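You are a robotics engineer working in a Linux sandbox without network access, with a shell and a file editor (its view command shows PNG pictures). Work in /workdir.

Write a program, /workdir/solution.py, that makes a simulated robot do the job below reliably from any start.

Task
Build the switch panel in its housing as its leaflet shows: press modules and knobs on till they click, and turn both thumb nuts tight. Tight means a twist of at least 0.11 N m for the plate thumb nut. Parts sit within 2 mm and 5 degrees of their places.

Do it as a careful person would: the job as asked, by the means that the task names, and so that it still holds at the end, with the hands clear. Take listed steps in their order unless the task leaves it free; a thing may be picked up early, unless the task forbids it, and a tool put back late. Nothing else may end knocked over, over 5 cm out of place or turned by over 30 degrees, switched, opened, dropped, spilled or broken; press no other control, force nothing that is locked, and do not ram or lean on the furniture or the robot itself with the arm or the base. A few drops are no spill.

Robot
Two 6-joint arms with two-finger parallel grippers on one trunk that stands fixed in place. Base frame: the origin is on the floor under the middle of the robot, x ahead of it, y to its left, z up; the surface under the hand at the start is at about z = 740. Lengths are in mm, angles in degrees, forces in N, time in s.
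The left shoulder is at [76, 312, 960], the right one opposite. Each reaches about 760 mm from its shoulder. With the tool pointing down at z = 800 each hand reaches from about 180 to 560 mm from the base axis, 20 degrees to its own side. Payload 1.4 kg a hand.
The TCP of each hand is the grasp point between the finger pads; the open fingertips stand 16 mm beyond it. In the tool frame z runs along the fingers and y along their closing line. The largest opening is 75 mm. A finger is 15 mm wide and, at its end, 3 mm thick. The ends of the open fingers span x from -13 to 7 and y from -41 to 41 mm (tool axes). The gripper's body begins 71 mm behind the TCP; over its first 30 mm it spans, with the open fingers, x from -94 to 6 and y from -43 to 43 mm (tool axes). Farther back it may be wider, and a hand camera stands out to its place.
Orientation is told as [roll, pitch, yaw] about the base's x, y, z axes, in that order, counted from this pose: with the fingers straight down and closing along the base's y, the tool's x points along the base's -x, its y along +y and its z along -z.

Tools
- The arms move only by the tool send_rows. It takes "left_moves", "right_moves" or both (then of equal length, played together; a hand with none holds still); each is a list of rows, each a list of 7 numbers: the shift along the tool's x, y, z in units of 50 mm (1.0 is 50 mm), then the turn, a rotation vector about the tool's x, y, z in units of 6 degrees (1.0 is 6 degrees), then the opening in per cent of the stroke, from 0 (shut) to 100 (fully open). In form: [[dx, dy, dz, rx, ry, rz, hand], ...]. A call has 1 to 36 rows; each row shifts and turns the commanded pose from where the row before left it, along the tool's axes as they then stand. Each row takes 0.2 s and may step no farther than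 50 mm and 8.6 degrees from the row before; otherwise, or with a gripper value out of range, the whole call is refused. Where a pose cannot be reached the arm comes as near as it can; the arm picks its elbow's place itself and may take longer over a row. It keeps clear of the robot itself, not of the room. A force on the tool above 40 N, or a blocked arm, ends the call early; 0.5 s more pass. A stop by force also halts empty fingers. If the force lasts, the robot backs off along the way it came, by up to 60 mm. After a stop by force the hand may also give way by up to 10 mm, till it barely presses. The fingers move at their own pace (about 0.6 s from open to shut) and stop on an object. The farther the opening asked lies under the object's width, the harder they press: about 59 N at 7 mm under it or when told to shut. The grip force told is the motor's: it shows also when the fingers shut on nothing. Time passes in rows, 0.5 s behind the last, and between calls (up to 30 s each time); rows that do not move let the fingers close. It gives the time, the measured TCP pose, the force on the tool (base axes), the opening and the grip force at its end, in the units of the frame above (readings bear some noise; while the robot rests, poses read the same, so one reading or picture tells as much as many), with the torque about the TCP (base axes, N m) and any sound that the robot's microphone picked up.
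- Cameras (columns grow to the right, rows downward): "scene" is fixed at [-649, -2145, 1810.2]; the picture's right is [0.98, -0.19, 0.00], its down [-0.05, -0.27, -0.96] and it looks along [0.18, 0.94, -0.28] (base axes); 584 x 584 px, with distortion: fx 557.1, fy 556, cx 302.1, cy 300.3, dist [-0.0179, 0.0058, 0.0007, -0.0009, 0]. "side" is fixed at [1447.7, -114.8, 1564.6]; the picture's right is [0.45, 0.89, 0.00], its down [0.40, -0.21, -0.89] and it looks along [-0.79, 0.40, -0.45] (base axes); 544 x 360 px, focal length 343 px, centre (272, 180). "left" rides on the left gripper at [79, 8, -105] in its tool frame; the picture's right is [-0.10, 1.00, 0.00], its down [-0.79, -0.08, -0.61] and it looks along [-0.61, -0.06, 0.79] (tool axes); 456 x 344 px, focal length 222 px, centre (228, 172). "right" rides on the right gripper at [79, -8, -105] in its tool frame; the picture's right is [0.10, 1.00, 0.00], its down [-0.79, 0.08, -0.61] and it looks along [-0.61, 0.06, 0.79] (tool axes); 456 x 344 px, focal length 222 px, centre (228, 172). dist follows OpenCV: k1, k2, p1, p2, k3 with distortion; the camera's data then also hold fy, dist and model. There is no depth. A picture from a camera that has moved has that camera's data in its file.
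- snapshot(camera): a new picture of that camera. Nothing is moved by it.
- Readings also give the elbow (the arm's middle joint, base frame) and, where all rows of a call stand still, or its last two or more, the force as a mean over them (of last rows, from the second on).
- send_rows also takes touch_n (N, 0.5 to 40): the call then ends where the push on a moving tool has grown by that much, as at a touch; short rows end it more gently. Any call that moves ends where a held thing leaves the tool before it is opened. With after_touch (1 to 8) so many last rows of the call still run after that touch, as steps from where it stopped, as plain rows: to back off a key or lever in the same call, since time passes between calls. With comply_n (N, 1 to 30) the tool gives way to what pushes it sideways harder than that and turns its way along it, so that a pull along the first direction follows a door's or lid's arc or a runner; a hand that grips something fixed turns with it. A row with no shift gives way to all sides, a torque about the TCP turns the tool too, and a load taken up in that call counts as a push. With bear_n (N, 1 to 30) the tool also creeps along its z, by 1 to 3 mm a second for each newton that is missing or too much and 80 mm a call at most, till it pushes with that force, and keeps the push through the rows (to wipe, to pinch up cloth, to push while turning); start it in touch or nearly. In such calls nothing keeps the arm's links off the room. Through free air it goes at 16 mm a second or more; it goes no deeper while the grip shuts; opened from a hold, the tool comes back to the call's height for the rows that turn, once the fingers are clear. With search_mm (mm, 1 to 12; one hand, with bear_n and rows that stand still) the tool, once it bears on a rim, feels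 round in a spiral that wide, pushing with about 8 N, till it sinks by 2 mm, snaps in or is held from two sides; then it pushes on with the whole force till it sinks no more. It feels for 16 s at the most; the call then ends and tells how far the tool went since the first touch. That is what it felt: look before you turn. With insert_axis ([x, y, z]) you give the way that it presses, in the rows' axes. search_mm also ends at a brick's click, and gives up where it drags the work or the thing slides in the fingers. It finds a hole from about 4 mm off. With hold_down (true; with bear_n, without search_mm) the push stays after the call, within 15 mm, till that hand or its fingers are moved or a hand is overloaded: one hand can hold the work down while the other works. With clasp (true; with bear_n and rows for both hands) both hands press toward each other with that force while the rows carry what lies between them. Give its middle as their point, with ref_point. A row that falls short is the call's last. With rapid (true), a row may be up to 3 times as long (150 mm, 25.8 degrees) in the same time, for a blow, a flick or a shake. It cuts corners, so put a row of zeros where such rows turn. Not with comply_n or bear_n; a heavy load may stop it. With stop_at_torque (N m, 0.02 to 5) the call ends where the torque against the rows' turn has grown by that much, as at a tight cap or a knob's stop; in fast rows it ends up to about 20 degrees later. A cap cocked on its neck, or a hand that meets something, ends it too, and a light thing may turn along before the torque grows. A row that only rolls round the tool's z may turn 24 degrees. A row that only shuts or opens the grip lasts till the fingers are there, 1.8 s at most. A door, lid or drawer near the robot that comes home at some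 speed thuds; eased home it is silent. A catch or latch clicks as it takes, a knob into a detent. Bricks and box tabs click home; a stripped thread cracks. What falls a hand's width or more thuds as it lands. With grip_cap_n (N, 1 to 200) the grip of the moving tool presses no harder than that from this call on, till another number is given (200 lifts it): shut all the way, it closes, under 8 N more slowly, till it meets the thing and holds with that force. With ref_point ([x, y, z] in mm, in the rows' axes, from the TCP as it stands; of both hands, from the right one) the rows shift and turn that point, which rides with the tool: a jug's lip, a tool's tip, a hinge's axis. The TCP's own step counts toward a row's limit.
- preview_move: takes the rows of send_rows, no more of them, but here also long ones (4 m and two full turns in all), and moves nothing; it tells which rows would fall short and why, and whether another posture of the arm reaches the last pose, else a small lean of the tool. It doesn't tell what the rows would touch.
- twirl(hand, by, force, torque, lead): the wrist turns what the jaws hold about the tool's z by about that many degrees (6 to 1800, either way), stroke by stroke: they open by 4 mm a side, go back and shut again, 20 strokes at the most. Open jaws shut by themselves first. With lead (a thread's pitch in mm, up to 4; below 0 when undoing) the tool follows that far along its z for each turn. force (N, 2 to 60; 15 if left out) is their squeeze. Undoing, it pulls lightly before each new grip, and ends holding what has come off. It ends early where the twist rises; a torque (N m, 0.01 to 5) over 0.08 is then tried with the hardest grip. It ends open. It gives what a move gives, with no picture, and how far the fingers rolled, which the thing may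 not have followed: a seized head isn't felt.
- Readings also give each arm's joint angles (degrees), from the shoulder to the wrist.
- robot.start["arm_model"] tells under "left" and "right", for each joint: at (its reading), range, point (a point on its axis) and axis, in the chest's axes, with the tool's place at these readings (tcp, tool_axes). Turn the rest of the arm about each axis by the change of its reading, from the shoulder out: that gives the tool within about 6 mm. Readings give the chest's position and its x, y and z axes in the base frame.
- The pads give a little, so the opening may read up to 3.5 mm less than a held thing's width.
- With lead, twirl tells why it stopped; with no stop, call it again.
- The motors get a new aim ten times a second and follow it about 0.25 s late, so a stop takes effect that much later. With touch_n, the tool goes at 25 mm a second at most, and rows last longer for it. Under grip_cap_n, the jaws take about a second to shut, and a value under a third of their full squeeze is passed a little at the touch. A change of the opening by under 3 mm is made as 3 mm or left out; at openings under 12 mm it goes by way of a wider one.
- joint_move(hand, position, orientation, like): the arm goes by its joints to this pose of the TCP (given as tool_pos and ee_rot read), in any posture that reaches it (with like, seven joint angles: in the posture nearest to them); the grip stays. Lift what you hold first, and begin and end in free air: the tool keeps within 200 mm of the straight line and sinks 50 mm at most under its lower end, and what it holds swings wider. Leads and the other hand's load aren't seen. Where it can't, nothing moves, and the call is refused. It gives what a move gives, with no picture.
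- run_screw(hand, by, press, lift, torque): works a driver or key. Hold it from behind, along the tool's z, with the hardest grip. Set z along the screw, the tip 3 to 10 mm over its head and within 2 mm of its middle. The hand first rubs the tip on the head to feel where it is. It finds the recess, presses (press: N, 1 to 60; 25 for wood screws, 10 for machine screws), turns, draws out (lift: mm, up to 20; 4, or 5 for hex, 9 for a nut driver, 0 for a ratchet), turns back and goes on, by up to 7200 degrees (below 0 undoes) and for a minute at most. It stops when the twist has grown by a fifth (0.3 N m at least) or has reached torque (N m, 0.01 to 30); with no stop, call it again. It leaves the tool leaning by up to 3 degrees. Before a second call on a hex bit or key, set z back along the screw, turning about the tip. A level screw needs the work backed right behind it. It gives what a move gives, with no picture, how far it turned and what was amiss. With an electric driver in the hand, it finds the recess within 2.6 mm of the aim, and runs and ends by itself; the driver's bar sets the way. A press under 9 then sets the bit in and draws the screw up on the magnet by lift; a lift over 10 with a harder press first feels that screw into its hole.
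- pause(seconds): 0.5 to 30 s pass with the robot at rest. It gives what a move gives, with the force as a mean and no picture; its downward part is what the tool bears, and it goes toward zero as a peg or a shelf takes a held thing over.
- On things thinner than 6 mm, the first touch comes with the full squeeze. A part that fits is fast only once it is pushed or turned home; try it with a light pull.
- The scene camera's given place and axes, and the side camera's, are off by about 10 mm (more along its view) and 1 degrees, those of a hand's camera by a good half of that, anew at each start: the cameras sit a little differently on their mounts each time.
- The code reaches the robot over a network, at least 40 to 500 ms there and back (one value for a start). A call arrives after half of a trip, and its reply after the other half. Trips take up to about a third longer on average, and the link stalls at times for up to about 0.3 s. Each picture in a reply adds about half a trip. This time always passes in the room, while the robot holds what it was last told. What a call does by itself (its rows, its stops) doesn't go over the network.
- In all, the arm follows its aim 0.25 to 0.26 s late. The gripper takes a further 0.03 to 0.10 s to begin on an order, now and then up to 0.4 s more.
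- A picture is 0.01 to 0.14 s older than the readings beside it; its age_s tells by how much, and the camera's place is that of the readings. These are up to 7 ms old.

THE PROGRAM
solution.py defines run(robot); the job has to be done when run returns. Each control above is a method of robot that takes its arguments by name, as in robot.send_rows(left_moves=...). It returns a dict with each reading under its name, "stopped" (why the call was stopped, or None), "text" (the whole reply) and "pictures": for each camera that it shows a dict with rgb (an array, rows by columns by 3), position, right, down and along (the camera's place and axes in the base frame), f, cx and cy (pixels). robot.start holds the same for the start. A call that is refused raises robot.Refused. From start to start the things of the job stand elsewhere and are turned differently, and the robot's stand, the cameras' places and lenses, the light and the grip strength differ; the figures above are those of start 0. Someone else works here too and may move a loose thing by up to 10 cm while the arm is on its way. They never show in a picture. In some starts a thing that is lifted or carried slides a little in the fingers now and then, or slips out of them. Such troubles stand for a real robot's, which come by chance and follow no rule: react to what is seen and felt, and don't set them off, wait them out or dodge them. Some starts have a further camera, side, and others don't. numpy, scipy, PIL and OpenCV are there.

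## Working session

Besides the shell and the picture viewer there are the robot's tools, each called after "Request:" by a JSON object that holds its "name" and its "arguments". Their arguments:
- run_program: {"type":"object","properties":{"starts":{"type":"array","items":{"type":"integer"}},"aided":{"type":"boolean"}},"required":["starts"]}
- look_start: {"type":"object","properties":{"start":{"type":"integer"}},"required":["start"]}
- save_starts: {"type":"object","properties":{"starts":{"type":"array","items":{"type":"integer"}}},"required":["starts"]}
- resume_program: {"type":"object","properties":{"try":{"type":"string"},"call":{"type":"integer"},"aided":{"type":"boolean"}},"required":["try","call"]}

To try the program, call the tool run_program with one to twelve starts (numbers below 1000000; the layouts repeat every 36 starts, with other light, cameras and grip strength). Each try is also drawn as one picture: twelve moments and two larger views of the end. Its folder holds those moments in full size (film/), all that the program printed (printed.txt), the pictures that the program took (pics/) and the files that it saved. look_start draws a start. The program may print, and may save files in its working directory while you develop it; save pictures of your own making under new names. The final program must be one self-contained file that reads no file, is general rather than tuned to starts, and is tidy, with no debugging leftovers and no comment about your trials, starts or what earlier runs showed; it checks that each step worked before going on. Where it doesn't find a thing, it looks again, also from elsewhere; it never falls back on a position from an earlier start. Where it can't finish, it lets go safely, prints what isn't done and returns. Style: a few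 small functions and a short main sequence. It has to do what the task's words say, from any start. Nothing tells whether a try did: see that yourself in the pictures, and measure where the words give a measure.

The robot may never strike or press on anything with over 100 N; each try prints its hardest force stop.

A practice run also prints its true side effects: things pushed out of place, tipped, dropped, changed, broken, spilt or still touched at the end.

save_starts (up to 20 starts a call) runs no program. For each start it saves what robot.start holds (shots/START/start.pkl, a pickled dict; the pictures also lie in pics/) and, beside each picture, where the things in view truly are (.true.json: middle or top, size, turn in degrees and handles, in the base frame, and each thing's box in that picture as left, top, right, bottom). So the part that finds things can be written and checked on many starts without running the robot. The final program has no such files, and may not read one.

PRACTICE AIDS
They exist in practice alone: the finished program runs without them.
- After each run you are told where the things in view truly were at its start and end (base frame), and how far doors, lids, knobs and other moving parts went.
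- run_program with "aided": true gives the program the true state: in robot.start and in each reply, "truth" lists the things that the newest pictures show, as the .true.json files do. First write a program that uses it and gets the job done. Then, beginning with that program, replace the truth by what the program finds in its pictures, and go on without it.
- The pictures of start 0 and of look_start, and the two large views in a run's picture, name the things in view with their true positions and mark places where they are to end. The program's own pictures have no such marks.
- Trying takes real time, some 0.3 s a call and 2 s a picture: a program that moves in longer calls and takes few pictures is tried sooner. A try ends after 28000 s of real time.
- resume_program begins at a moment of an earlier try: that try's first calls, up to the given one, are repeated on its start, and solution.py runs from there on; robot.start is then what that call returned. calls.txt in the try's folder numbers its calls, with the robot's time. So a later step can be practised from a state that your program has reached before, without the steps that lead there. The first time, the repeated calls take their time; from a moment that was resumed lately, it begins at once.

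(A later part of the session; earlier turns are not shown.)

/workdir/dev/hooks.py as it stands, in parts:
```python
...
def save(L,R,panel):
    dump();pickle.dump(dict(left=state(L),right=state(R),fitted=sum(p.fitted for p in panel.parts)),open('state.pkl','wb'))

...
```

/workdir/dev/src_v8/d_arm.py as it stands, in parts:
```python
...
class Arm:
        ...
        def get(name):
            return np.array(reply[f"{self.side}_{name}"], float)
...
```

Request:
{"name": "run_program", "arguments": {"starts": [4059,4060,4063,4065,4066,4067,4032,4035,4057,4061,4043,4037]}}

```text
start 4059: the program ran to its end; ended at 1961 s after 954 calls; force stops 0; side effects: none; picture: runs/052_start4059/film.png
truly, at the start (base frame, mm): brass cover plate middle [590.0, -185.0, 760.0], turned -90.0 degrees; black dimmer module middle [634.0, 220.0, 764.0], turned -80.0 degrees; white switch module middle [368.0, 274.0, 760.0], turned -122.0 degrees; blue dimmer module middle [377.0, 131.0, 764.0], turned -108.0 degrees; red switch module middle [603.0, 327.0, 760.0], turned -113.0 degrees; yellow dimmer module middle [562.0, 178.0, 764.0], turned -55.0 degrees; green switch module middle [473.0, 201.0, 760.0], turned -63.0 degrees; plate thumb nut middle [434.0, -12.0, 755.0], turned -93.0 degrees; plate thumb nut middle [425.0, -58.0, 755.0], turned -90.0 degrees; black dimmer knob middle [425.0, -110.0, 756.0], turned -90.0 degrees; blue dimmer knob middle [425.0, -162.0, 756.0], turned -90.0 degrees; yellow dimmer knob middle [425.0, -214.0, 756.0], turned -90.0 degrees
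truly, at the end (base frame, mm): brass cover plate middle [560.0, 29.0, 792.0], turned -90.0 degrees; black dimmer module middle [594.0, 61.0, 783.0], turned -90.0 degrees; white switch module middle [594.0, 30.0, 779.0], turned -90.0 degrees; blue dimmer module middle [594.0, -1.0, 783.0], turned -90.0 degrees; red switch module middle [526.0, 61.0, 779.0], turned -90.0 degrees; yellow dimmer module middle [526.0, 30.0, 783.0], turned -90.0 degrees; green switch module middle [526.0, -1.0, 779.0], turned -90.0 degrees; plate thumb nut middle [560.0, 90.0, 794.0], turned -86.0 degrees; plate thumb nut middle [560.0, -30.0, 794.0], turned -100.0 degrees; black dimmer knob middle [594.0, 61.0, 806.0], turned -64.0 degrees; blue dimmer knob middle [594.0, -1.0, 806.0], turned -67.0 degrees; yellow dimmer knob middle [526.0, 30.0, 806.0], turned -68.0 degrees; copper lock lever middle [415.0, -530.0, 757.0], turned -90.0 degrees; black lock lever middle [470.0, -530.0, 757.0], turned -90.0 degrees; brass lock lever middle [525.0, -530.0, 757.0], turned -90.0 degrees; water pipe leaflet middle [420.0, 696.0, 873.0], turned 180.0 degrees

start 4060: the program ran to its end; ended at 2016 s after 1013 calls; force stops 0; side effects: none; picture: runs/052_start4060/film.png
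truly, at the start (base frame, mm): brass cover plate middle [590.0, -185.0, 760.0], turned -90.0 degrees; black dimmer module middle [567.0, 235.0, 764.0], turned -86.0 degrees; white switch module middle [396.0, 272.0, 760.0], turned -126.0 degrees; blue dimmer module middle [463.0, 173.0, 764.0], turned -96.0 degrees; red switch module middle [560.0, 290.0, 760.0], turned -81.0 degrees; yellow dimmer module middle [640.0, 158.0, 764.0], turned -86.0 degrees; green switch module middle [379.0, 116.0, 760.0], turned -73.0 degrees; plate thumb nut middle [421.0, -22.0, 755.0], turned -91.0 degrees; plate thumb nut middle [425.0, -58.0, 755.0], turned -90.0 degrees; black dimmer knob middle [425.0, -110.0, 756.0], turned -90.0 degrees; blue dimmer knob middle [425.0, -162.0, 756.0], turned -90.0 degrees; yellow dimmer knob middle [425.0, -214.0, 756.0], turned -90.0 degrees
truly, at the end (base frame, mm): brass cover plate middle [560.0, 29.0, 792.0], turned -90.0 degrees; black dimmer module middle [594.0, 61.0, 783.0], turned -90.0 degrees; white switch module middle [594.0, 30.0, 779.0], turned -90.0 degrees; blue dimmer module middle [594.0, -1.0, 783.0], turned -90.0 degrees; red switch module middle [526.0, 61.0, 779.0], turned -90.0 degrees; yellow dimmer module middle [526.0, 30.0, 783.0], turned -90.0 degrees; green switch module middle [526.0, -1.0, 779.0], turned -90.0 degrees; plate thumb nut middle [560.0, 90.0, 794.0], turned -92.0 degrees; plate thumb nut middle [560.0, -30.0, 794.0], turned -107.0 degrees; black dimmer knob middle [594.0, 61.0, 806.0], turned -65.0 degrees; blue dimmer knob middle [594.0, -1.0, 806.0], turned -67.0 degrees; yellow dimmer knob middle [526.0, 30.0, 806.0], turned -68.0 degrees; copper lock lever middle [415.0, -530.0,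 757.0], turned -90.0 degrees; black lock lever middle [470.0, -530.0, 757.0], turned -90.0 degrees; brass lock lever middle [525.0, -530.0, 757.0], turned -90.0 degrees; dead bolt middle [600.0, -506.0, 748.0], turned -90.0 degrees

start 4063: the program ran to its end; ended at 1943 s after 1030 calls; force stops 0; side effects: none; picture: runs/052_start4063/film.png
truly, at the start (base frame, mm): brass cover plate middle [590.0, -185.0, 760.0], turned -90.0 degrees; black dimmer module middle [643.0, 263.0, 764.0], turned -113.0 degrees; white switch module middle [378.0, 266.0, 760.0], turned -69.0 degrees; blue dimmer module middle [430.0, 173.0, 764.0], turned -113.0 degrees; red switch module middle [563.0, 263.0, 760.0], turned -88.0 degrees; yellow dimmer module middle [629.0, 191.0, 764.0], turned -107.0 degrees; green switch module middle [463.0, 278.0, 760.0], turned -125.0 degrees; plate thumb nut middle [421.0, -22.0, 755.0], turned -87.0 degrees; plate thumb nut middle [425.0, -58.0, 755.0], turned -90.0 degrees; black dimmer knob middle [424.0, -95.0, 756.0], turned -89.0 degrees; blue dimmer knob middle [425.0, -162.0, 756.0], turned -90.0 degrees; yellow dimmer knob middle [425.0, -214.0, 756.0], turned -90.0 degrees
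truly, at the end (base frame, mm): brass cover plate middle [561.0, 29.0, 792.0], turned -90.0 degrees; black dimmer module middle [594.0, 61.0, 783.0], turned -90.0 degrees; white switch module middle [594.0, 30.0, 779.0], turned -90.0 degrees; blue dimmer module middle [594.0, -1.0, 782.0], turned -90.0 degrees; red switch module middle [526.0, 61.0, 779.0], turned -90.0 degrees; yellow dimmer module middle [526.0, 30.0, 783.0], turned -90.0 degrees; green switch module middle [526.0, -1.0, 778.0], turned -90.0 degrees; plate thumb nut middle [560.0, 90.0, 794.0], turned -84.0 degrees; plate thumb nut middle [560.0, -30.0, 794.0], turned -103.0 degrees; black dimmer knob middle [594.0, 61.0, 806.0], turned -66.0 degrees; blue dimmer knob middle [594.0, -1.0, 806.0], turned -81.0 degrees; yellow dimmer knob middle [526.0, 30.0, 806.0], turned -67.0 degrees; copper lock lever middle [415.0, -530.0, 757.0], turned -90.0 degrees; black lock lever middle [470.0, -530.0, 757.0], turned -90.0 degrees; brass lock lever middle [525.0, -530.0, 757.0], turned -90.0 degrees; dead bolt middle [600.0, -506.0, 748.0], turned -90.0 degrees

start 4065: the program ran to its end; ended at 2179 s after 1120 calls; force stops 0; side effects: none; picture: runs/052_start4065/film.png
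truly, at the start (base frame, mm): brass cover plate middle [590.0, -185.0, 760.0], turned -90.0 degrees; black dimmer module middle [647.0, 269.0, 764.0], turned -59.0 degrees; white switch module middle [576.0, 342.0, 760.0], turned -78.0 degrees; blue dimmer module middle [420.0, 179.0, 764.0], turned -116.0 degrees; red switch module middle [480.0, 307.0, 760.0], turned -68.0 degrees; yellow dimmer module middle [588.0, 178.0, 764.0], turned -76.0 degrees; green switch module middle [547.0, 256.0, 760.0], turned -87.0 degrees; plate thumb nut middle [425.0, -22.0, 755.0], turned -89.0 degrees; plate thumb nut middle [425.0, -58.0, 755.0], turned -90.0 degrees; black dimmer knob middle [429.0, -96.0, 756.0], turned -92.0 degrees; blue dimmer knob middle [425.0, -162.0, 756.0], turned -90.0 degrees; yellow dimmer knob middle [425.0, -214.0, 756.0], turned -90.0 degrees; water pipe leaflet middle [420.0, 696.0, 873.0], turned 180.0 degrees
truly, at the end (base frame, mm): brass cover plate middle [561.0, 29.0, 792.0], turned -90.0 degrees; black dimmer module middle [594.0, 61.0, 783.0], turned -90.0 degrees; white switch module middle [594.0, 30.0, 779.0], turned -90.0 degrees; blue dimmer module middle [594.0, -1.0, 783.0], turned -90.0 degrees; red switch module middle [526.0, 61.0, 779.0], turned -90.0 degrees; yellow dimmer module middle [526.0, 30.0, 783.0], turned -90.0 degrees; green switch module middle [526.0, -1.0, 779.0], turned -90.0 degrees; plate thumb nut middle [560.0, 90.0, 794.0], turned -92.0 degrees; plate thumb nut middle [560.0, -30.0, 794.0], turned -101.0 degrees; black dimmer knob middle [594.0, 61.0, 806.0], turned -68.0 degrees; blue dimmer knob middle [594.0, -1.0, 806.0], turned -82.0 degrees; yellow dimmer knob middle [526.0, 30.0, 806.0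], turned -68.0 degrees; copper lock lever middle [415.0, -530.0, 757.0], turned -90.0 degrees; black lock lever middle [470.0, -530.0, 757.0], turned -90.0 degrees; brass lock lever middle [525.0, -530.0, 757.0], turned -90.0 degrees; dead bolt middle [600.0, -506.0, 748.0], turned -90.0 degrees

start 4066: the program ran to its end; ended at 1919 s after 1077 calls; force stops 0; side effects: none; picture: runs/052_start4066/film.png
truly, at the start (base frame, mm): brass cover plate middle [590.0, -185.0, 760.0], turned -90.0 degrees; black dimmer module middle [654.0, 206.0, 764.0], turned -80.0 degrees; white switch module middle [469.0, 326.0, 760.0], turned -104.0 degrees; blue dimmer module middle [455.0, 165.0, 764.0], turned -78.0 degrees; red switch module middle [544.0, 254.0, 760.0], turned -89.0 degrees; yellow dimmer module middle [558.0, 179.0, 764.0], turned -118.0 degrees; green switch module middle [407.0, 236.0, 760.0], turned -96.0 degrees; plate thumb nut middle [425.0, -6.0, 755.0], turned -90.0 degrees; plate thumb nut middle [421.0, -69.0, 755.0], turned -90.0 degrees; black dimmer knob middle [425.0, -110.0, 756.0], turned -90.0 degrees; blue dimmer knob middle [425.0, -162.0, 756.0], turned -90.0 degrees; yellow dimmer knob middle [425.0, -214.0, 756.0], turned -90.0 degrees; copper lock lever middle [415.0, -530.0, 757.0], turned -90.0 degrees; black lock lever middle [470.0, -530.0, 757.0], turned -90.0 degrees; brass lock lever middle [525.0, -530.0, 757.0], turned -90.0 degrees; dead bolt middle [600.0, -506.0, 748.0], turned -90.0 degrees
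truly, at the end (base frame, mm): brass cover plate middle [560.0, 29.0, 792.0], turned -90.0 degrees; black dimmer module middle [594.0, 61.0, 783.0], turned -90.0 degrees; white switch module middle [594.0, 30.0, 779.0], turned -90.0 degrees; blue dimmer module middle [594.0, -1.0, 783.0], turned -90.0 degrees; red switch module middle [526.0, 61.0, 779.0], turned -90.0 degrees; yellow dimmer module middle [526.0, 30.0, 783.0], turned -90.0 degrees; green switch module middle [526.0, -1.0, 779.0], turned -91.0 degrees; plate thumb nut middle [560.0, 90.0, 794.0], turned -82.0 degrees; plate thumb nut middle [560.0, -30.0, 794.0], turned -112.0 degrees; black dimmer knob middle [594.0, 61.0, 806.0], turned -65.0 degrees; blue dimmer knob middle [594.0, -1.0, 806.0], turned -82.0 degrees; yellow dimmer knob middle [526.0, 30.0, 806.0], turned -67.0 degrees; copper lock lever middle [415.0, -530.0, 757.0], turned -90.0 degrees; black lock lever middle [470.0, -530.0, 757.0], turned -90.0 degrees; brass lock lever middle [525.0, -530.0, 757.0], turned -90.0 degrees; dead bolt middle [600.0, -506.0, 748.0], turned -90.0 degrees

start 4067: the program ran to its end; ended at 1823 s after 1002 calls; force stops 0; side effects: none; picture: runs/052_start4067/film.png
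truly, at the start (base frame, mm): brass cover plate middle [590.0, -185.0, 760.0], turned -90.0 degrees; black dimmer module middle [567.0, 230.0, 764.0], turned -75.0 degrees; white switch module middle [361.0, 240.0, 760.0], turned -116.0 degrees; blue dimmer module middle [455.0, 122.0, 764.0], turned -76.0 degrees; red switch module middle [596.0, 288.0, 760.0], turned -66.0 degrees; yellow dimmer module middle [542.0, 165.0, 764.0], turned -70.0 degrees; green switch module middle [525.0, 292.0, 760.0], turned -81.0 degrees; plate thumb nut middle [425.0, -20.0, 755.0], turned -88.0 degrees; plate thumb nut middle [425.0, -58.0, 755.0], turned -90.0 degrees; black dimmer knob middle [425.0, -110.0, 756.0], turned -90.0 degrees; blue dimmer knob middle [425.0, -162.0, 756.0], turned -90.0 degrees; yellow dimmer knob middle [419.0, -228.0, 756.0], turned -89.0 degrees; water pipe leaflet middle [420.0, 696.0, 873.0], turned 180.0 degrees
truly, at the end (base frame, mm): brass cover plate middle [561.0, 29.0, 792.0], turned -90.0 degrees; black dimmer module middle [594.0, 61.0, 783.0], turned -90.0 degrees; white switch module middle [594.0, 30.0, 779.0], turned -90.0 degrees; blue dimmer module middle [594.0, -1.0, 783.0], turned -90.0 degrees; red switch module middle [526.0, 61.0, 779.0], turned -90.0 degrees; yellow dimmer module middle [526.0, 30.0, 783.0], turned -91.0 degrees; green switch module middle [526.0, -1.0, 779.0], turned -90.0 degrees; plate thumb nut middle [560.0, 90.0, 794.0], turned -89.0 degrees; plate thumb nut middle [560.0, -30.0, 794.0], turned -115.0 degrees; black dimmer knob middle [594.0, 61.0, 806.0], turned -65.0 degrees; blue dimmer knob middle [594.0, -1.0, 806.0], turned -67.0 degrees; yellow dimmer knob middle [526.0, 30.0,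 806.0], turned -66.0 degrees; copper lock lever middle [415.0, -530.0, 757.0], turned -90.0 degrees; black lock lever middle [470.0, -530.0, 757.0], turned -90.0 degrees; brass lock lever middle [525.0, -530.0, 757.0], turned -90.0 degrees; dead bolt middle [600.0, -506.0, 748.0], turned -90.0 degrees

start 4032: the program ran to its end; ended at 2125 s after 1054 calls; force stops 0; side effects: none; picture: runs/052_start4032/film.png
truly, at the start (base frame, mm): brass cover plate middle [590.0, -185.0, 760.0], turned -90.0 degrees; black dimmer module middle [629.0, 231.0, 764.0], turned -81.0 degrees; white switch module middle [403.0, 245.0, 760.0], turned -93.0 degrees; blue dimmer module middle [402.0, 132.0, 764.0], turned -121.0 degrees; red switch module middle [544.0, 242.0, 760.0], turned -122.0 degrees; yellow dimmer module middle [505.0, 175.0, 764.0], turned -99.0 degrees; green switch module middle [471.0, 237.0, 760.0], turned -83.0 degrees; plate thumb nut middle [415.0, -9.0, 755.0], turned -91.0 degrees; plate thumb nut middle [425.0, -58.0, 755.0], turned -94.0 degrees; black dimmer knob middle [425.0, -110.0, 756.0], turned -90.0 degrees; blue dimmer knob middle [425.0, -162.0, 756.0], turned -90.0 degrees; yellow dimmer knob middle [425.0, -214.0, 756.0], turned -90.0 degrees; water pipe leaflet middle [420.0, 696.0, 873.0], turned -180.0 degrees
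truly, at the end (base frame, mm): brass cover plate middle [561.0, 29.0, 792.0], turned -90.0 degrees; black dimmer module middle [594.0, 61.0, 783.0], turned -90.0 degrees; white switch module middle [594.0, 30.0, 779.0], turned -90.0 degrees; blue dimmer module middle [594.0, -1.0, 783.0], turned -90.0 degrees; red switch module middle [526.0, 61.0, 779.0], turned -90.0 degrees; yellow dimmer module middle [526.0, 30.0, 783.0], turned -90.0 degrees; green switch module middle [526.0, -1.0, 779.0], turned -90.0 degrees; plate thumb nut middle [560.0, 90.0, 794.0], turned -88.0 degrees; plate thumb nut middle [560.0, -30.0, 794.0], turned -123.0 degrees; black dimmer knob middle [594.0, 61.0, 806.0], turned -65.0 degrees; blue dimmer knob middle [594.0, -1.0, 806.0], turned -67.0 degrees; yellow dimmer knob middle [526.0, 30.0, 806.0], turned -68.0 degrees; copper lock lever middle [415.0, -530.0, 757.0], turned -90.0 degrees; black lock lever middle [470.0, -530.0, 757.0], turned -90.0 degrees; brass lock lever middle [525.0, -530.0, 757.0], turned -90.0 degrees; dead bolt middle [600.0, -505.0, 748.0], turned -90.0 degrees

start 4035: the program ran to its end; ended at 1980 s after 1071 calls; force stops 0; side effects: none; picture: runs/052_start4035/film.png
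truly, at the start (base frame, mm): brass cover plate middle [640.0, -185.0, 760.0], turned -90.0 degrees; black dimmer module middle [714.0, 146.0, 764.0], turned -99.0 degrees; white switch module middle [523.0, 314.0, 760.0], turned -58.0 degrees; blue dimmer module middle [461.0, 56.0, 764.0], turned -53.0 degrees; red switch module middle [589.0, 207.0, 760.0], turned -92.0 degrees; yellow dimmer module middle [540.0, 134.0, 764.0], turned -86.0 degrees; green switch module middle [452.0, 243.0, 760.0], turned -95.0 degrees; plate thumb nut middle [475.0, -6.0, 755.0], turned -90.0 degrees; plate thumb nut middle [473.0, -43.0, 755.0], turned -77.0 degrees; black dimmer knob middle [475.0, -110.0, 756.0], turned -96.0 degrees; blue dimmer knob middle [475.0, -162.0, 756.0], turned -90.0 degrees; yellow dimmer knob middle [475.0, -214.0, 756.0], turned -90.0 degrees; copper lock lever middle [465.0, -530.0, 757.0], turned -90.0 degrees; black lock lever middle [520.0, -530.0, 757.0], turned -90.0 degrees; brass lock lever middle [575.0, -530.0, 757.0], turned -90.0 degrees
truly, at the end (base frame, mm): brass cover plate middle [611.0, 29.0, 792.0], turned -90.0 degrees; black dimmer module middle [644.0, 61.0, 783.0], turned -90.0 degrees; white switch module middle [644.0, 30.0, 779.0], turned -90.0 degrees; blue dimmer module middle [644.0, -1.0, 783.0], turned -90.0 degrees; red switch module middle [576.0, 61.0, 779.0], turned -90.0 degrees; yellow dimmer module middle [576.0, 30.0, 783.0], turned -90.0 degrees; green switch module middle [576.0, -1.0, 779.0], turned -90.0 degrees; plate thumb nut middle [610.0, 90.0, 794.0], turned -107.0 degrees; plate thumb nut middle [610.0, -30.0, 794.0], turned -112.0 degrees; black dimmer knob middle [644.0, 61.0,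 806.0], turned -74.0 degrees; blue dimmer knob middle [644.0, -1.0, 806.0], turned -81.0 degrees; yellow dimmer knob middle [576.0, 30.0, 806.0], turned -69.0 degrees; copper lock lever middle [465.0, -530.0, 757.0], turned -90.0 degrees; black lock lever middle [520.0, -530.0, 757.0], turned -90.0 degrees; water pipe leaflet middle [470.0, 696.0, 873.0], turned 180.0 degrees

start 4057: the program ran to its end; ended at 2233 s after 1010 calls; force stops 0; side effects: none; picture: runs/052_start4057/film.png
truly, at the start (base frame, mm): brass cover plate middle [640.0, -135.0, 760.0], turned -90.0 degrees; black dimmer module middle [694.0, 284.0, 764.0], turned -92.0 degrees; white switch module middle [518.0, 342.0, 760.0], turned -107.0 degrees; blue dimmer module middle [480.0, 115.0, 764.0], turned -67.0 degrees; red switch module middle [599.0, 391.0, 760.0], turned -71.0 degrees; yellow dimmer module middle [557.0, 231.0, 764.0], turned -79.0 degrees; green switch module middle [472.0, 266.0, 760.0], turned -69.0 degrees; plate thumb nut middle [475.0, 30.0, 755.0], turned -93.0 degrees; plate thumb nut middle [481.0, -23.0, 755.0], turned -87.0 degrees; black dimmer knob middle [475.0, -60.0, 756.0], turned -90.0 degrees; blue dimmer knob middle [475.0, -112.0, 756.0], turned -90.0 degrees; yellow dimmer knob middle [475.0, -164.0, 756.0], turned -90.0 degrees; copper lock lever middle [465.0, -480.0, 757.0], turned -90.0 degrees; black lock lever middle [520.0, -480.0, 757.0], turned -90.0 degrees; water pipe leaflet middle [470.0, 746.0, 873.0], turned 180.0 degrees; brass lock lever middle [575.0, -480.0, 757.0], turned -90.0 degrees
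truly, at the end (base frame, mm): brass cover plate middle [610.0, 80.0, 792.0], turned -90.0 degrees; black dimmer module middle [644.0, 111.0, 783.0], turned -90.0 degrees; white switch module middle [644.0, 80.0, 779.0], turned -90.0 degrees; blue dimmer module middle [644.0, 49.0, 783.0], turned -90.0 degrees; red switch module middle [576.0, 111.0, 779.0], turned -90.0 degrees; yellow dimmer module middle [576.0, 80.0, 783.0], turned -90.0 degrees; green switch module middle [576.0, 49.0, 779.0], turned -90.0 degrees; plate thumb nut middle [610.0, 140.0, 794.0], turned -102.0 degrees; plate thumb nut middle [610.0, 20.0, 794.0], turned -93.0 degrees; black dimmer knob middle [644.0, 111.0, 806.0], turned -67.0 degrees; blue dimmer knob middle [644.0, 49.0, 806.0], turned -68.0 degrees; yellow dimmer knob middle [576.0, 80.0, 806.0], turned -64.0 degrees; copper lock lever middle [465.0, -480.0, 757.0], turned -90.0 degrees; black lock lever middle [520.0, -480.0, 757.0], turned -90.0 degrees; brass lock lever middle [575.0, -480.0, 757.0], turned -90.0 degrees; dead bolt middle [650.0, -456.0, 748.0], turned -90.0 degrees

start 4061: the program ran to its end; ended at 1949 s after 955 calls; force stops 0; side effects: none; picture: runs/052_start4061/film.png
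truly, at the start (base frame, mm): brass cover plate middle [640.0, -135.0, 760.0], turned -90.0 degrees; black dimmer module middle [500.0, 171.0, 764.0], turned -70.0 degrees; white switch module middle [420.0, 217.0, 760.0], turned -81.0 degrees; blue dimmer module middle [413.0, 135.0, 764.0], turned -116.0 degrees; red switch module middle [648.0, 362.0, 760.0], turned -80.0 degrees; yellow dimmer module middle [640.0, 216.0, 764.0], turned -80.0 degrees; green switch module middle [508.0, 309.0, 760.0], turned -65.0 degrees; plate thumb nut middle [475.0, 44.0, 755.0], turned -90.0 degrees; plate thumb nut middle [484.0, 7.0, 755.0], turned -88.0 degrees; black dimmer knob middle [477.0, -36.0, 756.0], turned -84.0 degrees; blue dimmer knob middle [475.0, -112.0, 756.0], turned -90.0 degrees; yellow dimmer knob middle [475.0, -164.0, 756.0], turned -90.0 degrees; copper lock lever middle [465.0, -480.0, 757.0], turned -90.0 degrees; black lock lever middle [520.0, -480.0, 757.0], turned -90.0 degrees; brass lock lever middle [575.0, -480.0, 757.0], turned -90.0 degrees; dead bolt middle [650.0, -456.0, 748.0], turned -90.0 degrees
truly, at the end (base frame, mm): brass cover plate middle [610.0, 79.0, 792.0], turned -90.0 degrees; black dimmer module middle [644.0, 111.0, 783.0], turned -90.0 degrees; white switch module middle [644.0, 80.0, 779.0], turned -90.0 degrees; blue dimmer module middle [644.0, 49.0, 783.0], turned -90.0 degrees; red switch module middle [576.0, 111.0, 779.0], turned -90.0 degrees; yellow dimmer module middle [576.0, 80.0, 783.0], turned -90.0 degrees; green switch module middle [576.0, 49.0, 779.0], turned -90.0 degrees; plate thumb nut middle [610.0, 140.0, 794.0], turned -99.0 degrees; plate thumb nut middle [610.0, 20.0, 794.0],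 turned -104.0 degrees; black dimmer knob middle [644.0, 111.0, 806.0], turned -63.0 degrees; blue dimmer knob middle [644.0, 49.0, 806.0], turned -68.0 degrees; yellow dimmer knob middle [576.0, 80.0, 806.0], turned -65.0 degrees; copper lock lever middle [465.0, -480.0, 757.0], turned -90.0 degrees; black lock lever middle [520.0, -480.0, 757.0], turned -90.0 degrees; brass lock lever middle [575.0, -480.0, 757.0], turned -90.0 degrees; dead bolt middle [650.0, -456.0, 748.0], turned -90.0 degrees

start 4043: the program ran to its end; ended at 1885 s after 1014 calls; force stops 0; side effects: none; picture: runs/052_start4043/film.png
truly, at the start (base frame, mm): brass cover plate middle [590.0, -135.0, 760.0], turned -90.0 degrees; black dimmer module middle [539.0, 268.0, 764.0], turned -100.0 degrees; white switch module middle [522.0, 207.0, 760.0], turned -67.0 degrees; blue dimmer module middle [398.0, 190.0, 764.0], turned -118.0 degrees; red switch module middle [692.0, 336.0, 760.0], turned -65.0 degrees; yellow dimmer module middle [437.0, 108.0, 764.0], turned -121.0 degrees; green switch module middle [464.0, 317.0, 760.0], turned -68.0 degrees; plate thumb nut middle [425.0, 44.0, 755.0], turned -90.0 degrees; plate thumb nut middle [423.0, -19.0, 755.0], turned -83.0 degrees; black dimmer knob middle [425.0, -60.0, 756.0], turned -90.0 degrees; blue dimmer knob middle [425.0, -112.0, 756.0], turned -90.0 degrees; yellow dimmer knob middle [425.0, -164.0, 756.0], turned -90.0 degrees; copper lock lever middle [415.0, -480.0, 757.0], turned -90.0 degrees; black lock lever middle [470.0, -480.0, 757.0], turned -90.0 degrees; brass lock lever middle [525.0, -480.0, 757.0], turned -90.0 degrees; dead bolt middle [600.0, -455.0, 748.0], turned -90.0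 degrees
truly, at the end (base frame, mm): brass cover plate middle [560.0, 79.0, 792.0], turned -90.0 degrees; black dimmer module middle [594.0, 111.0, 783.0], turned -90.0 degrees; white switch module middle [594.0, 80.0, 779.0], turned -89.0 degrees; blue dimmer module middle [594.0, 49.0, 783.0], turned -90.0 degrees; red switch module middle [526.0, 111.0, 779.0], turned -90.0 degrees; yellow dimmer module middle [526.0, 80.0, 783.0], turned -90.0 degrees; green switch module middle [526.0, 49.0, 779.0], turned -90.0 degrees; plate thumb nut middle [560.0, 140.0, 794.0], turned -91.0 degrees; plate thumb nut middle [560.0, 20.0, 794.0], turned -91.0 degrees; black dimmer knob middle [594.0, 111.0, 806.0], turned -65.0 degrees; blue dimmer knob middle [594.0, 49.0, 806.0], turned -66.0 degrees; yellow dimmer knob middle [526.0, 80.0, 806.0], turned -61.0 degrees; copper lock lever middle [415.0, -480.0, 757.0], turned -90.0 degrees; black lock lever middle [470.0, -480.0, 757.0], turned -90.0 degrees; brass lock lever middle [525.0, -480.0, 757.0], turned -90.0 degrees; dead bolt middle [600.0, -455.0, 748.0], turned -90.0 degrees

start 4037: the program ran to its end; ended at 2514 s after 1330 calls; force stops 0; side effects: none; picture: runs/052_start4037/film.png
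truly, at the start (base frame, mm): brass cover plate middle [590.0, -185.0, 760.0], turned -90.0 degrees; black dimmer module middle [658.0, 226.0, 764.0], turned -73.0 degrees; white switch module middle [491.0, 348.0, 760.0], turned -70.0 degrees; blue dimmer module middle [362.0, 96.0, 764.0], turned -68.0 degrees; red switch module middle [632.0, 297.0, 760.0], turned -108.0 degrees; yellow dimmer module middle [545.0, 208.0, 764.0], turned -70.0 degrees; green switch module middle [466.0, 227.0, 760.0], turned -73.0 degrees; plate thumb nut middle [425.0, -6.0, 755.0], turned -90.0 degrees; plate thumb nut middle [426.0, -44.0, 755.0], turned -93.0 degrees; black dimmer knob middle [425.0, -110.0, 756.0], turned -90.0 degrees; blue dimmer knob middle [425.0, -162.0, 756.0], turned -90.0 degrees; yellow dimmer knob middle [426.0, -229.0, 756.0], turned -91.0 degrees; water pipe leaflet middle [420.0, 696.0, 873.0], turned 180.0 degrees
truly, at the end (base frame, mm): brass cover plate middle [561.0, 29.0, 792.0], turned -90.0 degrees; black dimmer module middle [594.0, 61.0, 783.0], turned -90.0 degrees; white switch module middle [594.0, 30.0, 779.0], turned -91.0 degrees; blue dimmer module middle [594.0, -1.0, 783.0], turned -90.0 degrees; red switch module middle [526.0, 61.0, 779.0], turned -90.0 degrees; yellow dimmer module middle [526.0, 30.0, 783.0], turned -90.0 degrees; green switch module middle [526.0, -1.0, 779.0], turned -90.0 degrees; plate thumb nut middle [560.0, 90.0, 794.0], turned -96.0 degrees; plate thumb nut middle [560.0, -30.0, 794.0], turned -120.0 degrees; black dimmer knob middle [594.0, 61.0, 806.0], turned -66.0 degrees; blue dimmer knob middle [594.0, -1.0, 806.0], turned -81.0 degrees; yellow dimmer knob middle [526.0, 30.0, 806.0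], turned -66.0 degrees; copper lock lever middle [415.0, -530.0, 757.0], turned -90.0 degrees; black lock lever middle [470.0, -530.0, 757.0], turned -90.0 degrees; brass lock lever middle [525.0, -530.0, 757.0], turned -90.0 degrees; dead bolt middle [600.0, -506.0, 748.0], turned -90.0 degrees
```

```bash
cd /workdir; md5sum solution.py dev/final_v1.py; wc -l solution.py; ls -d runs/052_*; ls runs/052_start4037; for d in runs/052_*; do echo "$d: $(wc -l < $d/calls.txt) calls; printed: $(wc -c < $d/printed.txt) bytes"; done
```

```text
bea2ec42bc88d0146522de41004d4a31  solution.py
bea2ec42bc88d0146522de41004d4a31  dev/final_v1.py
1456 solution.py
runs/052_start4032
runs/052_start4035
runs/052_start4037
runs/052_start4043
runs/052_start4057
runs/052_start4059
runs/052_start4060
runs/052_start4061
runs/052_start4063
runs/052_start4065
runs/052_start4066
runs/052_start4067
calls.txt
film
film.png
pics
printed.txt
solution.py
runs/052_start4032: 1054 calls; printed: 0 bytes
runs/052_start4035: 1071 calls; printed: 0 bytes
runs/052_start4037: 1330 calls; printed: 0 bytes
runs/052_start4043: 1014 calls; printed: 0 bytes
runs/052_start4057: 1010 calls; printed: 0 bytes
runs/052_start4059: 954 calls; printed: 0 bytes
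runs/052_start4060: 1013 calls; printed: 0 bytes
runs/052_start4061: 955 calls; printed: 0 bytes
runs/052_start4063: 1030 calls; printed: 0 bytes
runs/052_start4065: 1120 calls; printed: 0 bytes
runs/052_start4066: 1077 calls; printed: 0 bytes
runs/052_start4067: 1002 calls; printed: 0 bytes
```

```bash
cd /workdir; head -20 runs/052_start4037/calls.txt | cut -c1-400; echo; cat runs/052_start4037/printed.txt | head -30
```

```text
1 2.4 s send_rows
2 2.6 s snapshot
3 5.7 s send_rows
4 5.8 s snapshot
5 12.0 s send_rows
6 12.1 s snapshot
7 15.1 s send_rows
8 15.2 s snapshot
9 17.6 s send_rows
10 17.7 s snapshot
11 20.4 s send_rows
12 20.5 s snapshot
13 21.9 s send_rows
14 24.9 s send_rows
15 25.1 s snapshot
16 30.9 s send_rows
17 31.1 s snapshot
18 35.7 s send_rows
19 35.8 s snapshot
20 39.3 s send_rows
```

View /workdir/runs/052_start4037/film.png

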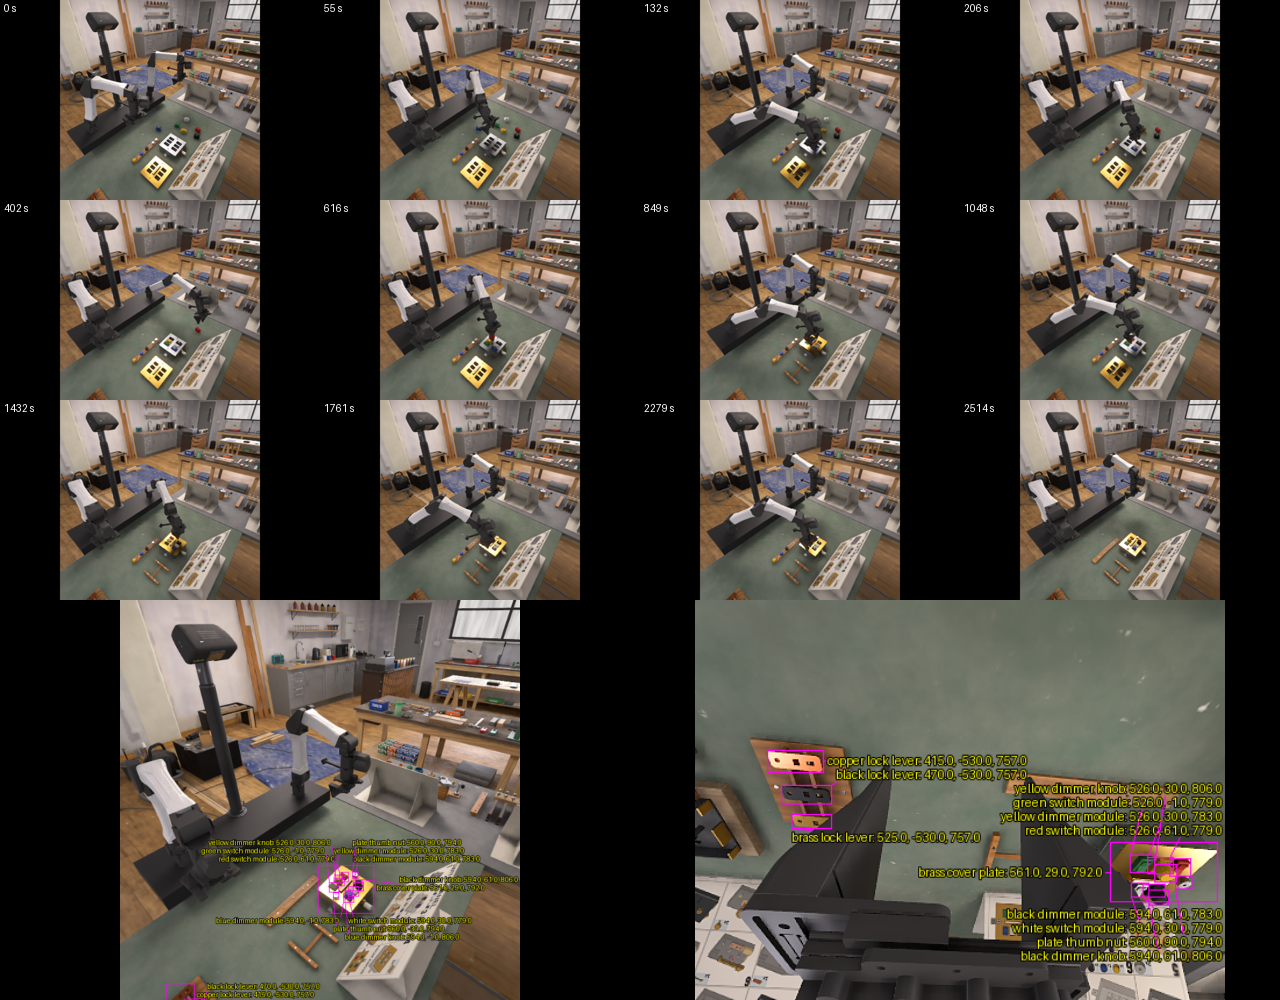

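View /workdir/runs/052_start4065/film.png

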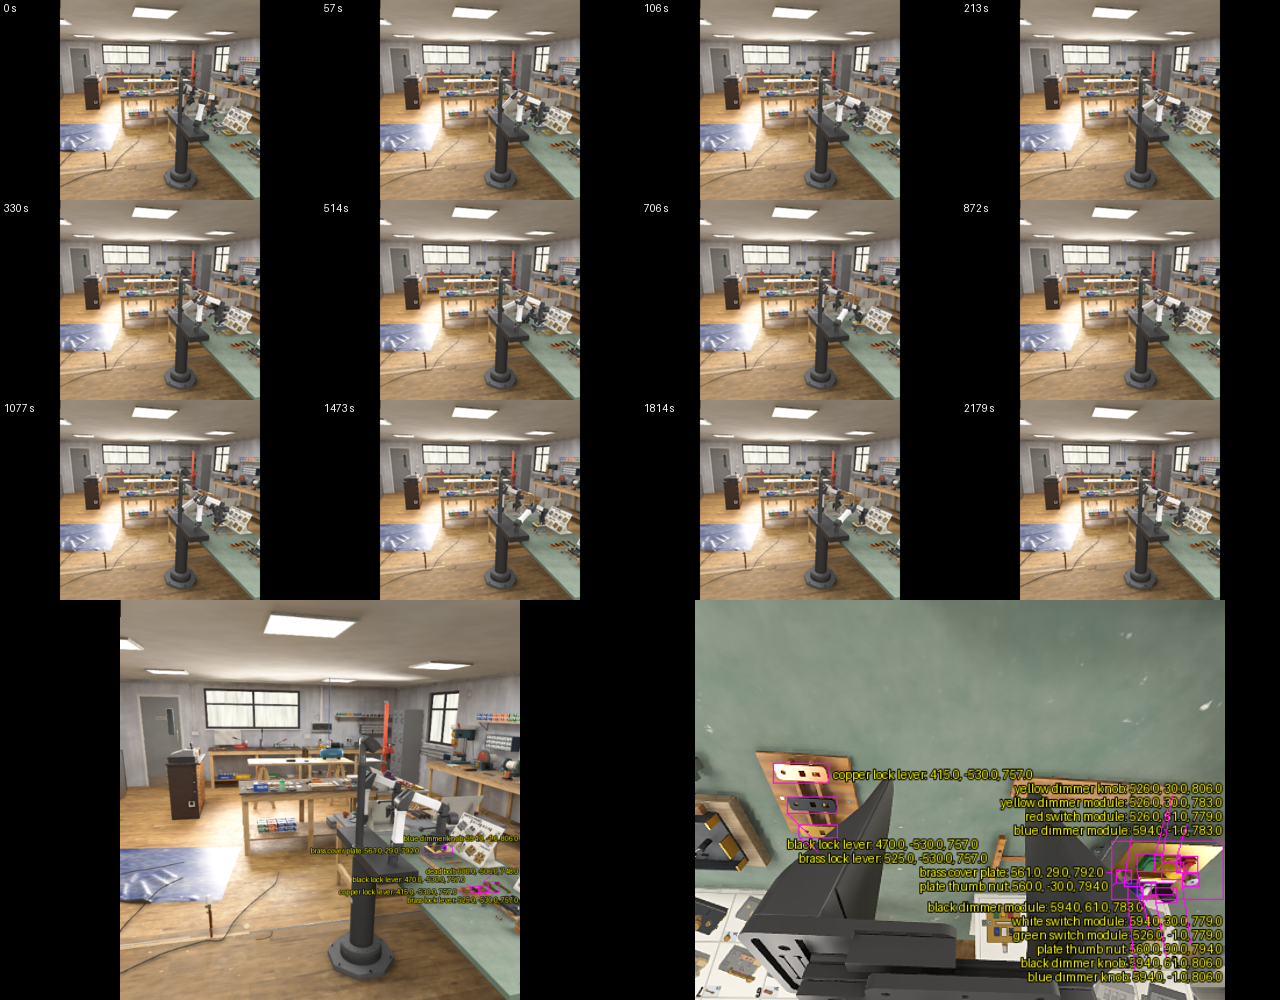

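```bash
cd /workdir; for d in runs/052_*; do echo "$d: $(md5sum < $d/solution.py | cut -c1-8) $(awk '{print $4}' $d/calls.txt | sort | uniq -c | tr '\n' ' ' | tr -s ' ') end $(tail -1 $d/calls.txt)"; done; ls runs/052_start4037/pics | wc -l; ls runs/052_start4037/pics | head; ls runs/052_start4037/film
```

```text
runs/052_start4032: bea2ec42  67 joint_move 896 send_rows 91 snapshot  end 1054 2124.7 s send_rows
runs/052_start4035: bea2ec42  68 joint_move 900 send_rows 103 snapshot  end 1071 1979.9 s send_rows
runs/052_start4037: bea2ec42  74 joint_move 1111 send_rows 145 snapshot  end 1330 2513.8 s send_rows
runs/052_start4043: bea2ec42  69 joint_move 852 send_rows 93 snapshot  end 1014 1885.1 s send_rows
runs/052_start4057: bea2ec42  69 joint_move 847 send_rows 94 snapshot  end 1010 2232.4 s send_rows
runs/052_start4059: bea2ec42  66 joint_move 798 send_rows 90 snapshot  end 954 1960.7 s send_rows
runs/052_start4060: bea2ec42  67 joint_move 854 send_rows 92 snapshot  end 1013 2015.8 s send_rows
runs/052_start4061: bea2ec42  66 joint_move 799 send_rows 90 snapshot  end 955 1948.8 s send_rows
runs/052_start4063: bea2ec42  65 joint_move 876 send_rows 89 snapshot  end 1030 1942.6 s send_rows
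runs/052_start4065: bea2ec42  70 joint_move 914 send_rows 136 snapshot  end 1120 2178.8 s send_rows
runs/052_start4066: bea2ec42  67 joint_move 915 send_rows 95 snapshot  end 1077 1919.0 s send_rows
runs/052_start4067: bea2ec42  67 joint_move 841 send_rows 94 snapshot  end 1002 1823.2 s send_rows
298
000_left.json
000_left.png
000_right.json
000_right.png
000_scene.json
000_scene.png
000_side.json
000_side.png
002_right.json
002_right.png
00_0s.png
01_55s.png
02_132s.png
03_206s.png
04_402s.png
05_616s.png
06_849s.png
07_1048s.png
08_1432s.png
09_1761s.png
10_2279s.png
11_2514s.png
```

```bash
cd /workdir; mkdir -p /tmp/sheets; cat > /tmp/sheets/mk.py <<'E'
import sys,glob,os
from PIL import Image, ImageDraw
run,lo,hi,out=sys.argv[1],int(sys.argv[2]),int(sys.argv[3]),sys.argv[4]
t={}
for l in open(run+'/calls.txt'):
    p=l.split(); t[int(p[0])]=float(p[1])
fs=sorted(glob.glob(run+'/pics/*.png'),key=lambda f:int(os.path.basename(f).split('_')[0]))
fs=[f for f in fs if lo<=int(os.path.basename(f).split('_')[0])<=hi]
W,H=228,172; C=8
R=(len(fs)+C-1)//C
im=Image.new('RGB',(W*C,H*R))
d=ImageDraw.Draw(im)
for i,f in enumerate(fs):
    im.paste(Image.open(f).convert('RGB').resize((W,H)),((i%C)*W,(i//C)*H))
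    n=int(os.path.basename(f).split('_')[0])
    d.text(((i%C)*W+2,(i//C)*H+2),f"{os.path.basename(f)[:-4]} {t.get(n,0):.0f}s",fill=(255,255,0))
im.save(out); print(out,len(fs))
E
for s in 4037 4065 4059; do echo $s; ls runs/052_start$s/pics | grep png | sort -n | sed 's/.png//; s/_right/r/; s/_left/l/' | tr '\n' ' '; echo; done
```

```text
4037
000l 000r 000_scene 000_side 002r 005r 008r 010r 013r 015r 019r 022r 024r 027l 029l 032l 034l 037l 039l 043l 048r 050r 058r 066r 069r 074r 082r 085r 104l 106l 111l 113l 119l 127l 131l 151l 153l 159l 167l 170l 188l 190l 194l 203l 208l 226l 229l 233l 242l 245l 266l 269l 276l 285l 287l 292l 302l 304l 309l 318l 320l 322l 325r 329l 331l 333l 335l 337l 339l 341l 345r 347r 349r 351r 353r 355r 359l 362l 366l 378l 380l 384l 393l 395l 399l 406l 410l 430r 431r 435r 437r 440r 443r 447r 454r 471r 490r 502r 517r 530r 543r 564r 586r 607r 631r 635r 639r 641r 644r 646r 652r 657r 671r 690l 692l 697l 705l 708l 715l 976l 982r 984r 988r 997r 1003r 1011r 1276r 1281r 1283r 1287r 1293r 1296r 1300r 1313r 1315r 1319r 1326r 1332r 1339r 1341r 1348r 1351r 1355r 1368l 1370l 1375l 1380l 1384l 1392l 
4065
000l 000r 000_scene 000_side 002r 005r 008r 010r 013r 015r 019r 022r 024r 027r 029r 032l 034l 037l 039l 042l 044l 048l 050l 054l 057l 062l 071l 074l 103l 105l 111l 119l 122l 147l 149l 156l 161l 165l 186l 188l 195l 201l 207l 225l 227l 232l 241l 243l 245l 248l 250l 252l 254l 257r 260r 262r 264r 266r 268r 272l 274l 276l 278l 280l 282l 284l 287l 289l 292r 294r 296r 298r 301r 303r 307l 309l 315l 330l 332l 337l 343l 348l 368l 372l 374l 379l 385l 388l 406r 407r 411r 414r 417r 421r 426r 434r 454l 456l 460l 465l 469l 474l 479l 483l 486l 490l 492l 496l 499l 503l 765l 771r 773r 778r 782r 785r 789r 1062r 1067r 1069r 1074r 1079r 1082r 1085r 1088r 1094r 1097r 1104r 1116r 1118r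 1123r 1128r 1131r 1136r 1149l 1151l 1155l 1160l 1164l 1179l 
4059
000l 000r 000_scene 000_side 002r 005r 008r 010r 013r 015r 019r 022r 025r 027r 030r 032l 035l 038l 040l 043l 045l 049l 052l 055l 058l 065l 072l 075l 105l 107l 112l 117l 121l 140l 142l 147l 153l 159l 181l 183l 187l 192l 196l 215l 217l 223l 228l 232l 248l 251l 256l 263l 266l 292r 293r 297r 299r 303r 305r 309r 314r 335l 337l 341l 347l 352l 358l 615l 622r 626r 628r 632r 637r 640r 646r 904r 909r 911r 915r 920r 923r 926r 939l 941l 945l 952l 957l 964l 976l 978l 983l 993l 997l 1008l 
```

```bash
cd /workdir; python /tmp/sheets/mk.py runs/052_start4037 285 410 /tmp/sheets/a.png; python /tmp/sheets/mk.py runs/052_start4037 430 700 /tmp/sheets/b.png; python /tmp/sheets/mk.py runs/052_start4065 225 390 /tmp/sheets/c.png
```

```text
/tmp/sheets/a.png 34
/tmp/sheets/b.png 29
/tmp/sheets/c.png 45
```

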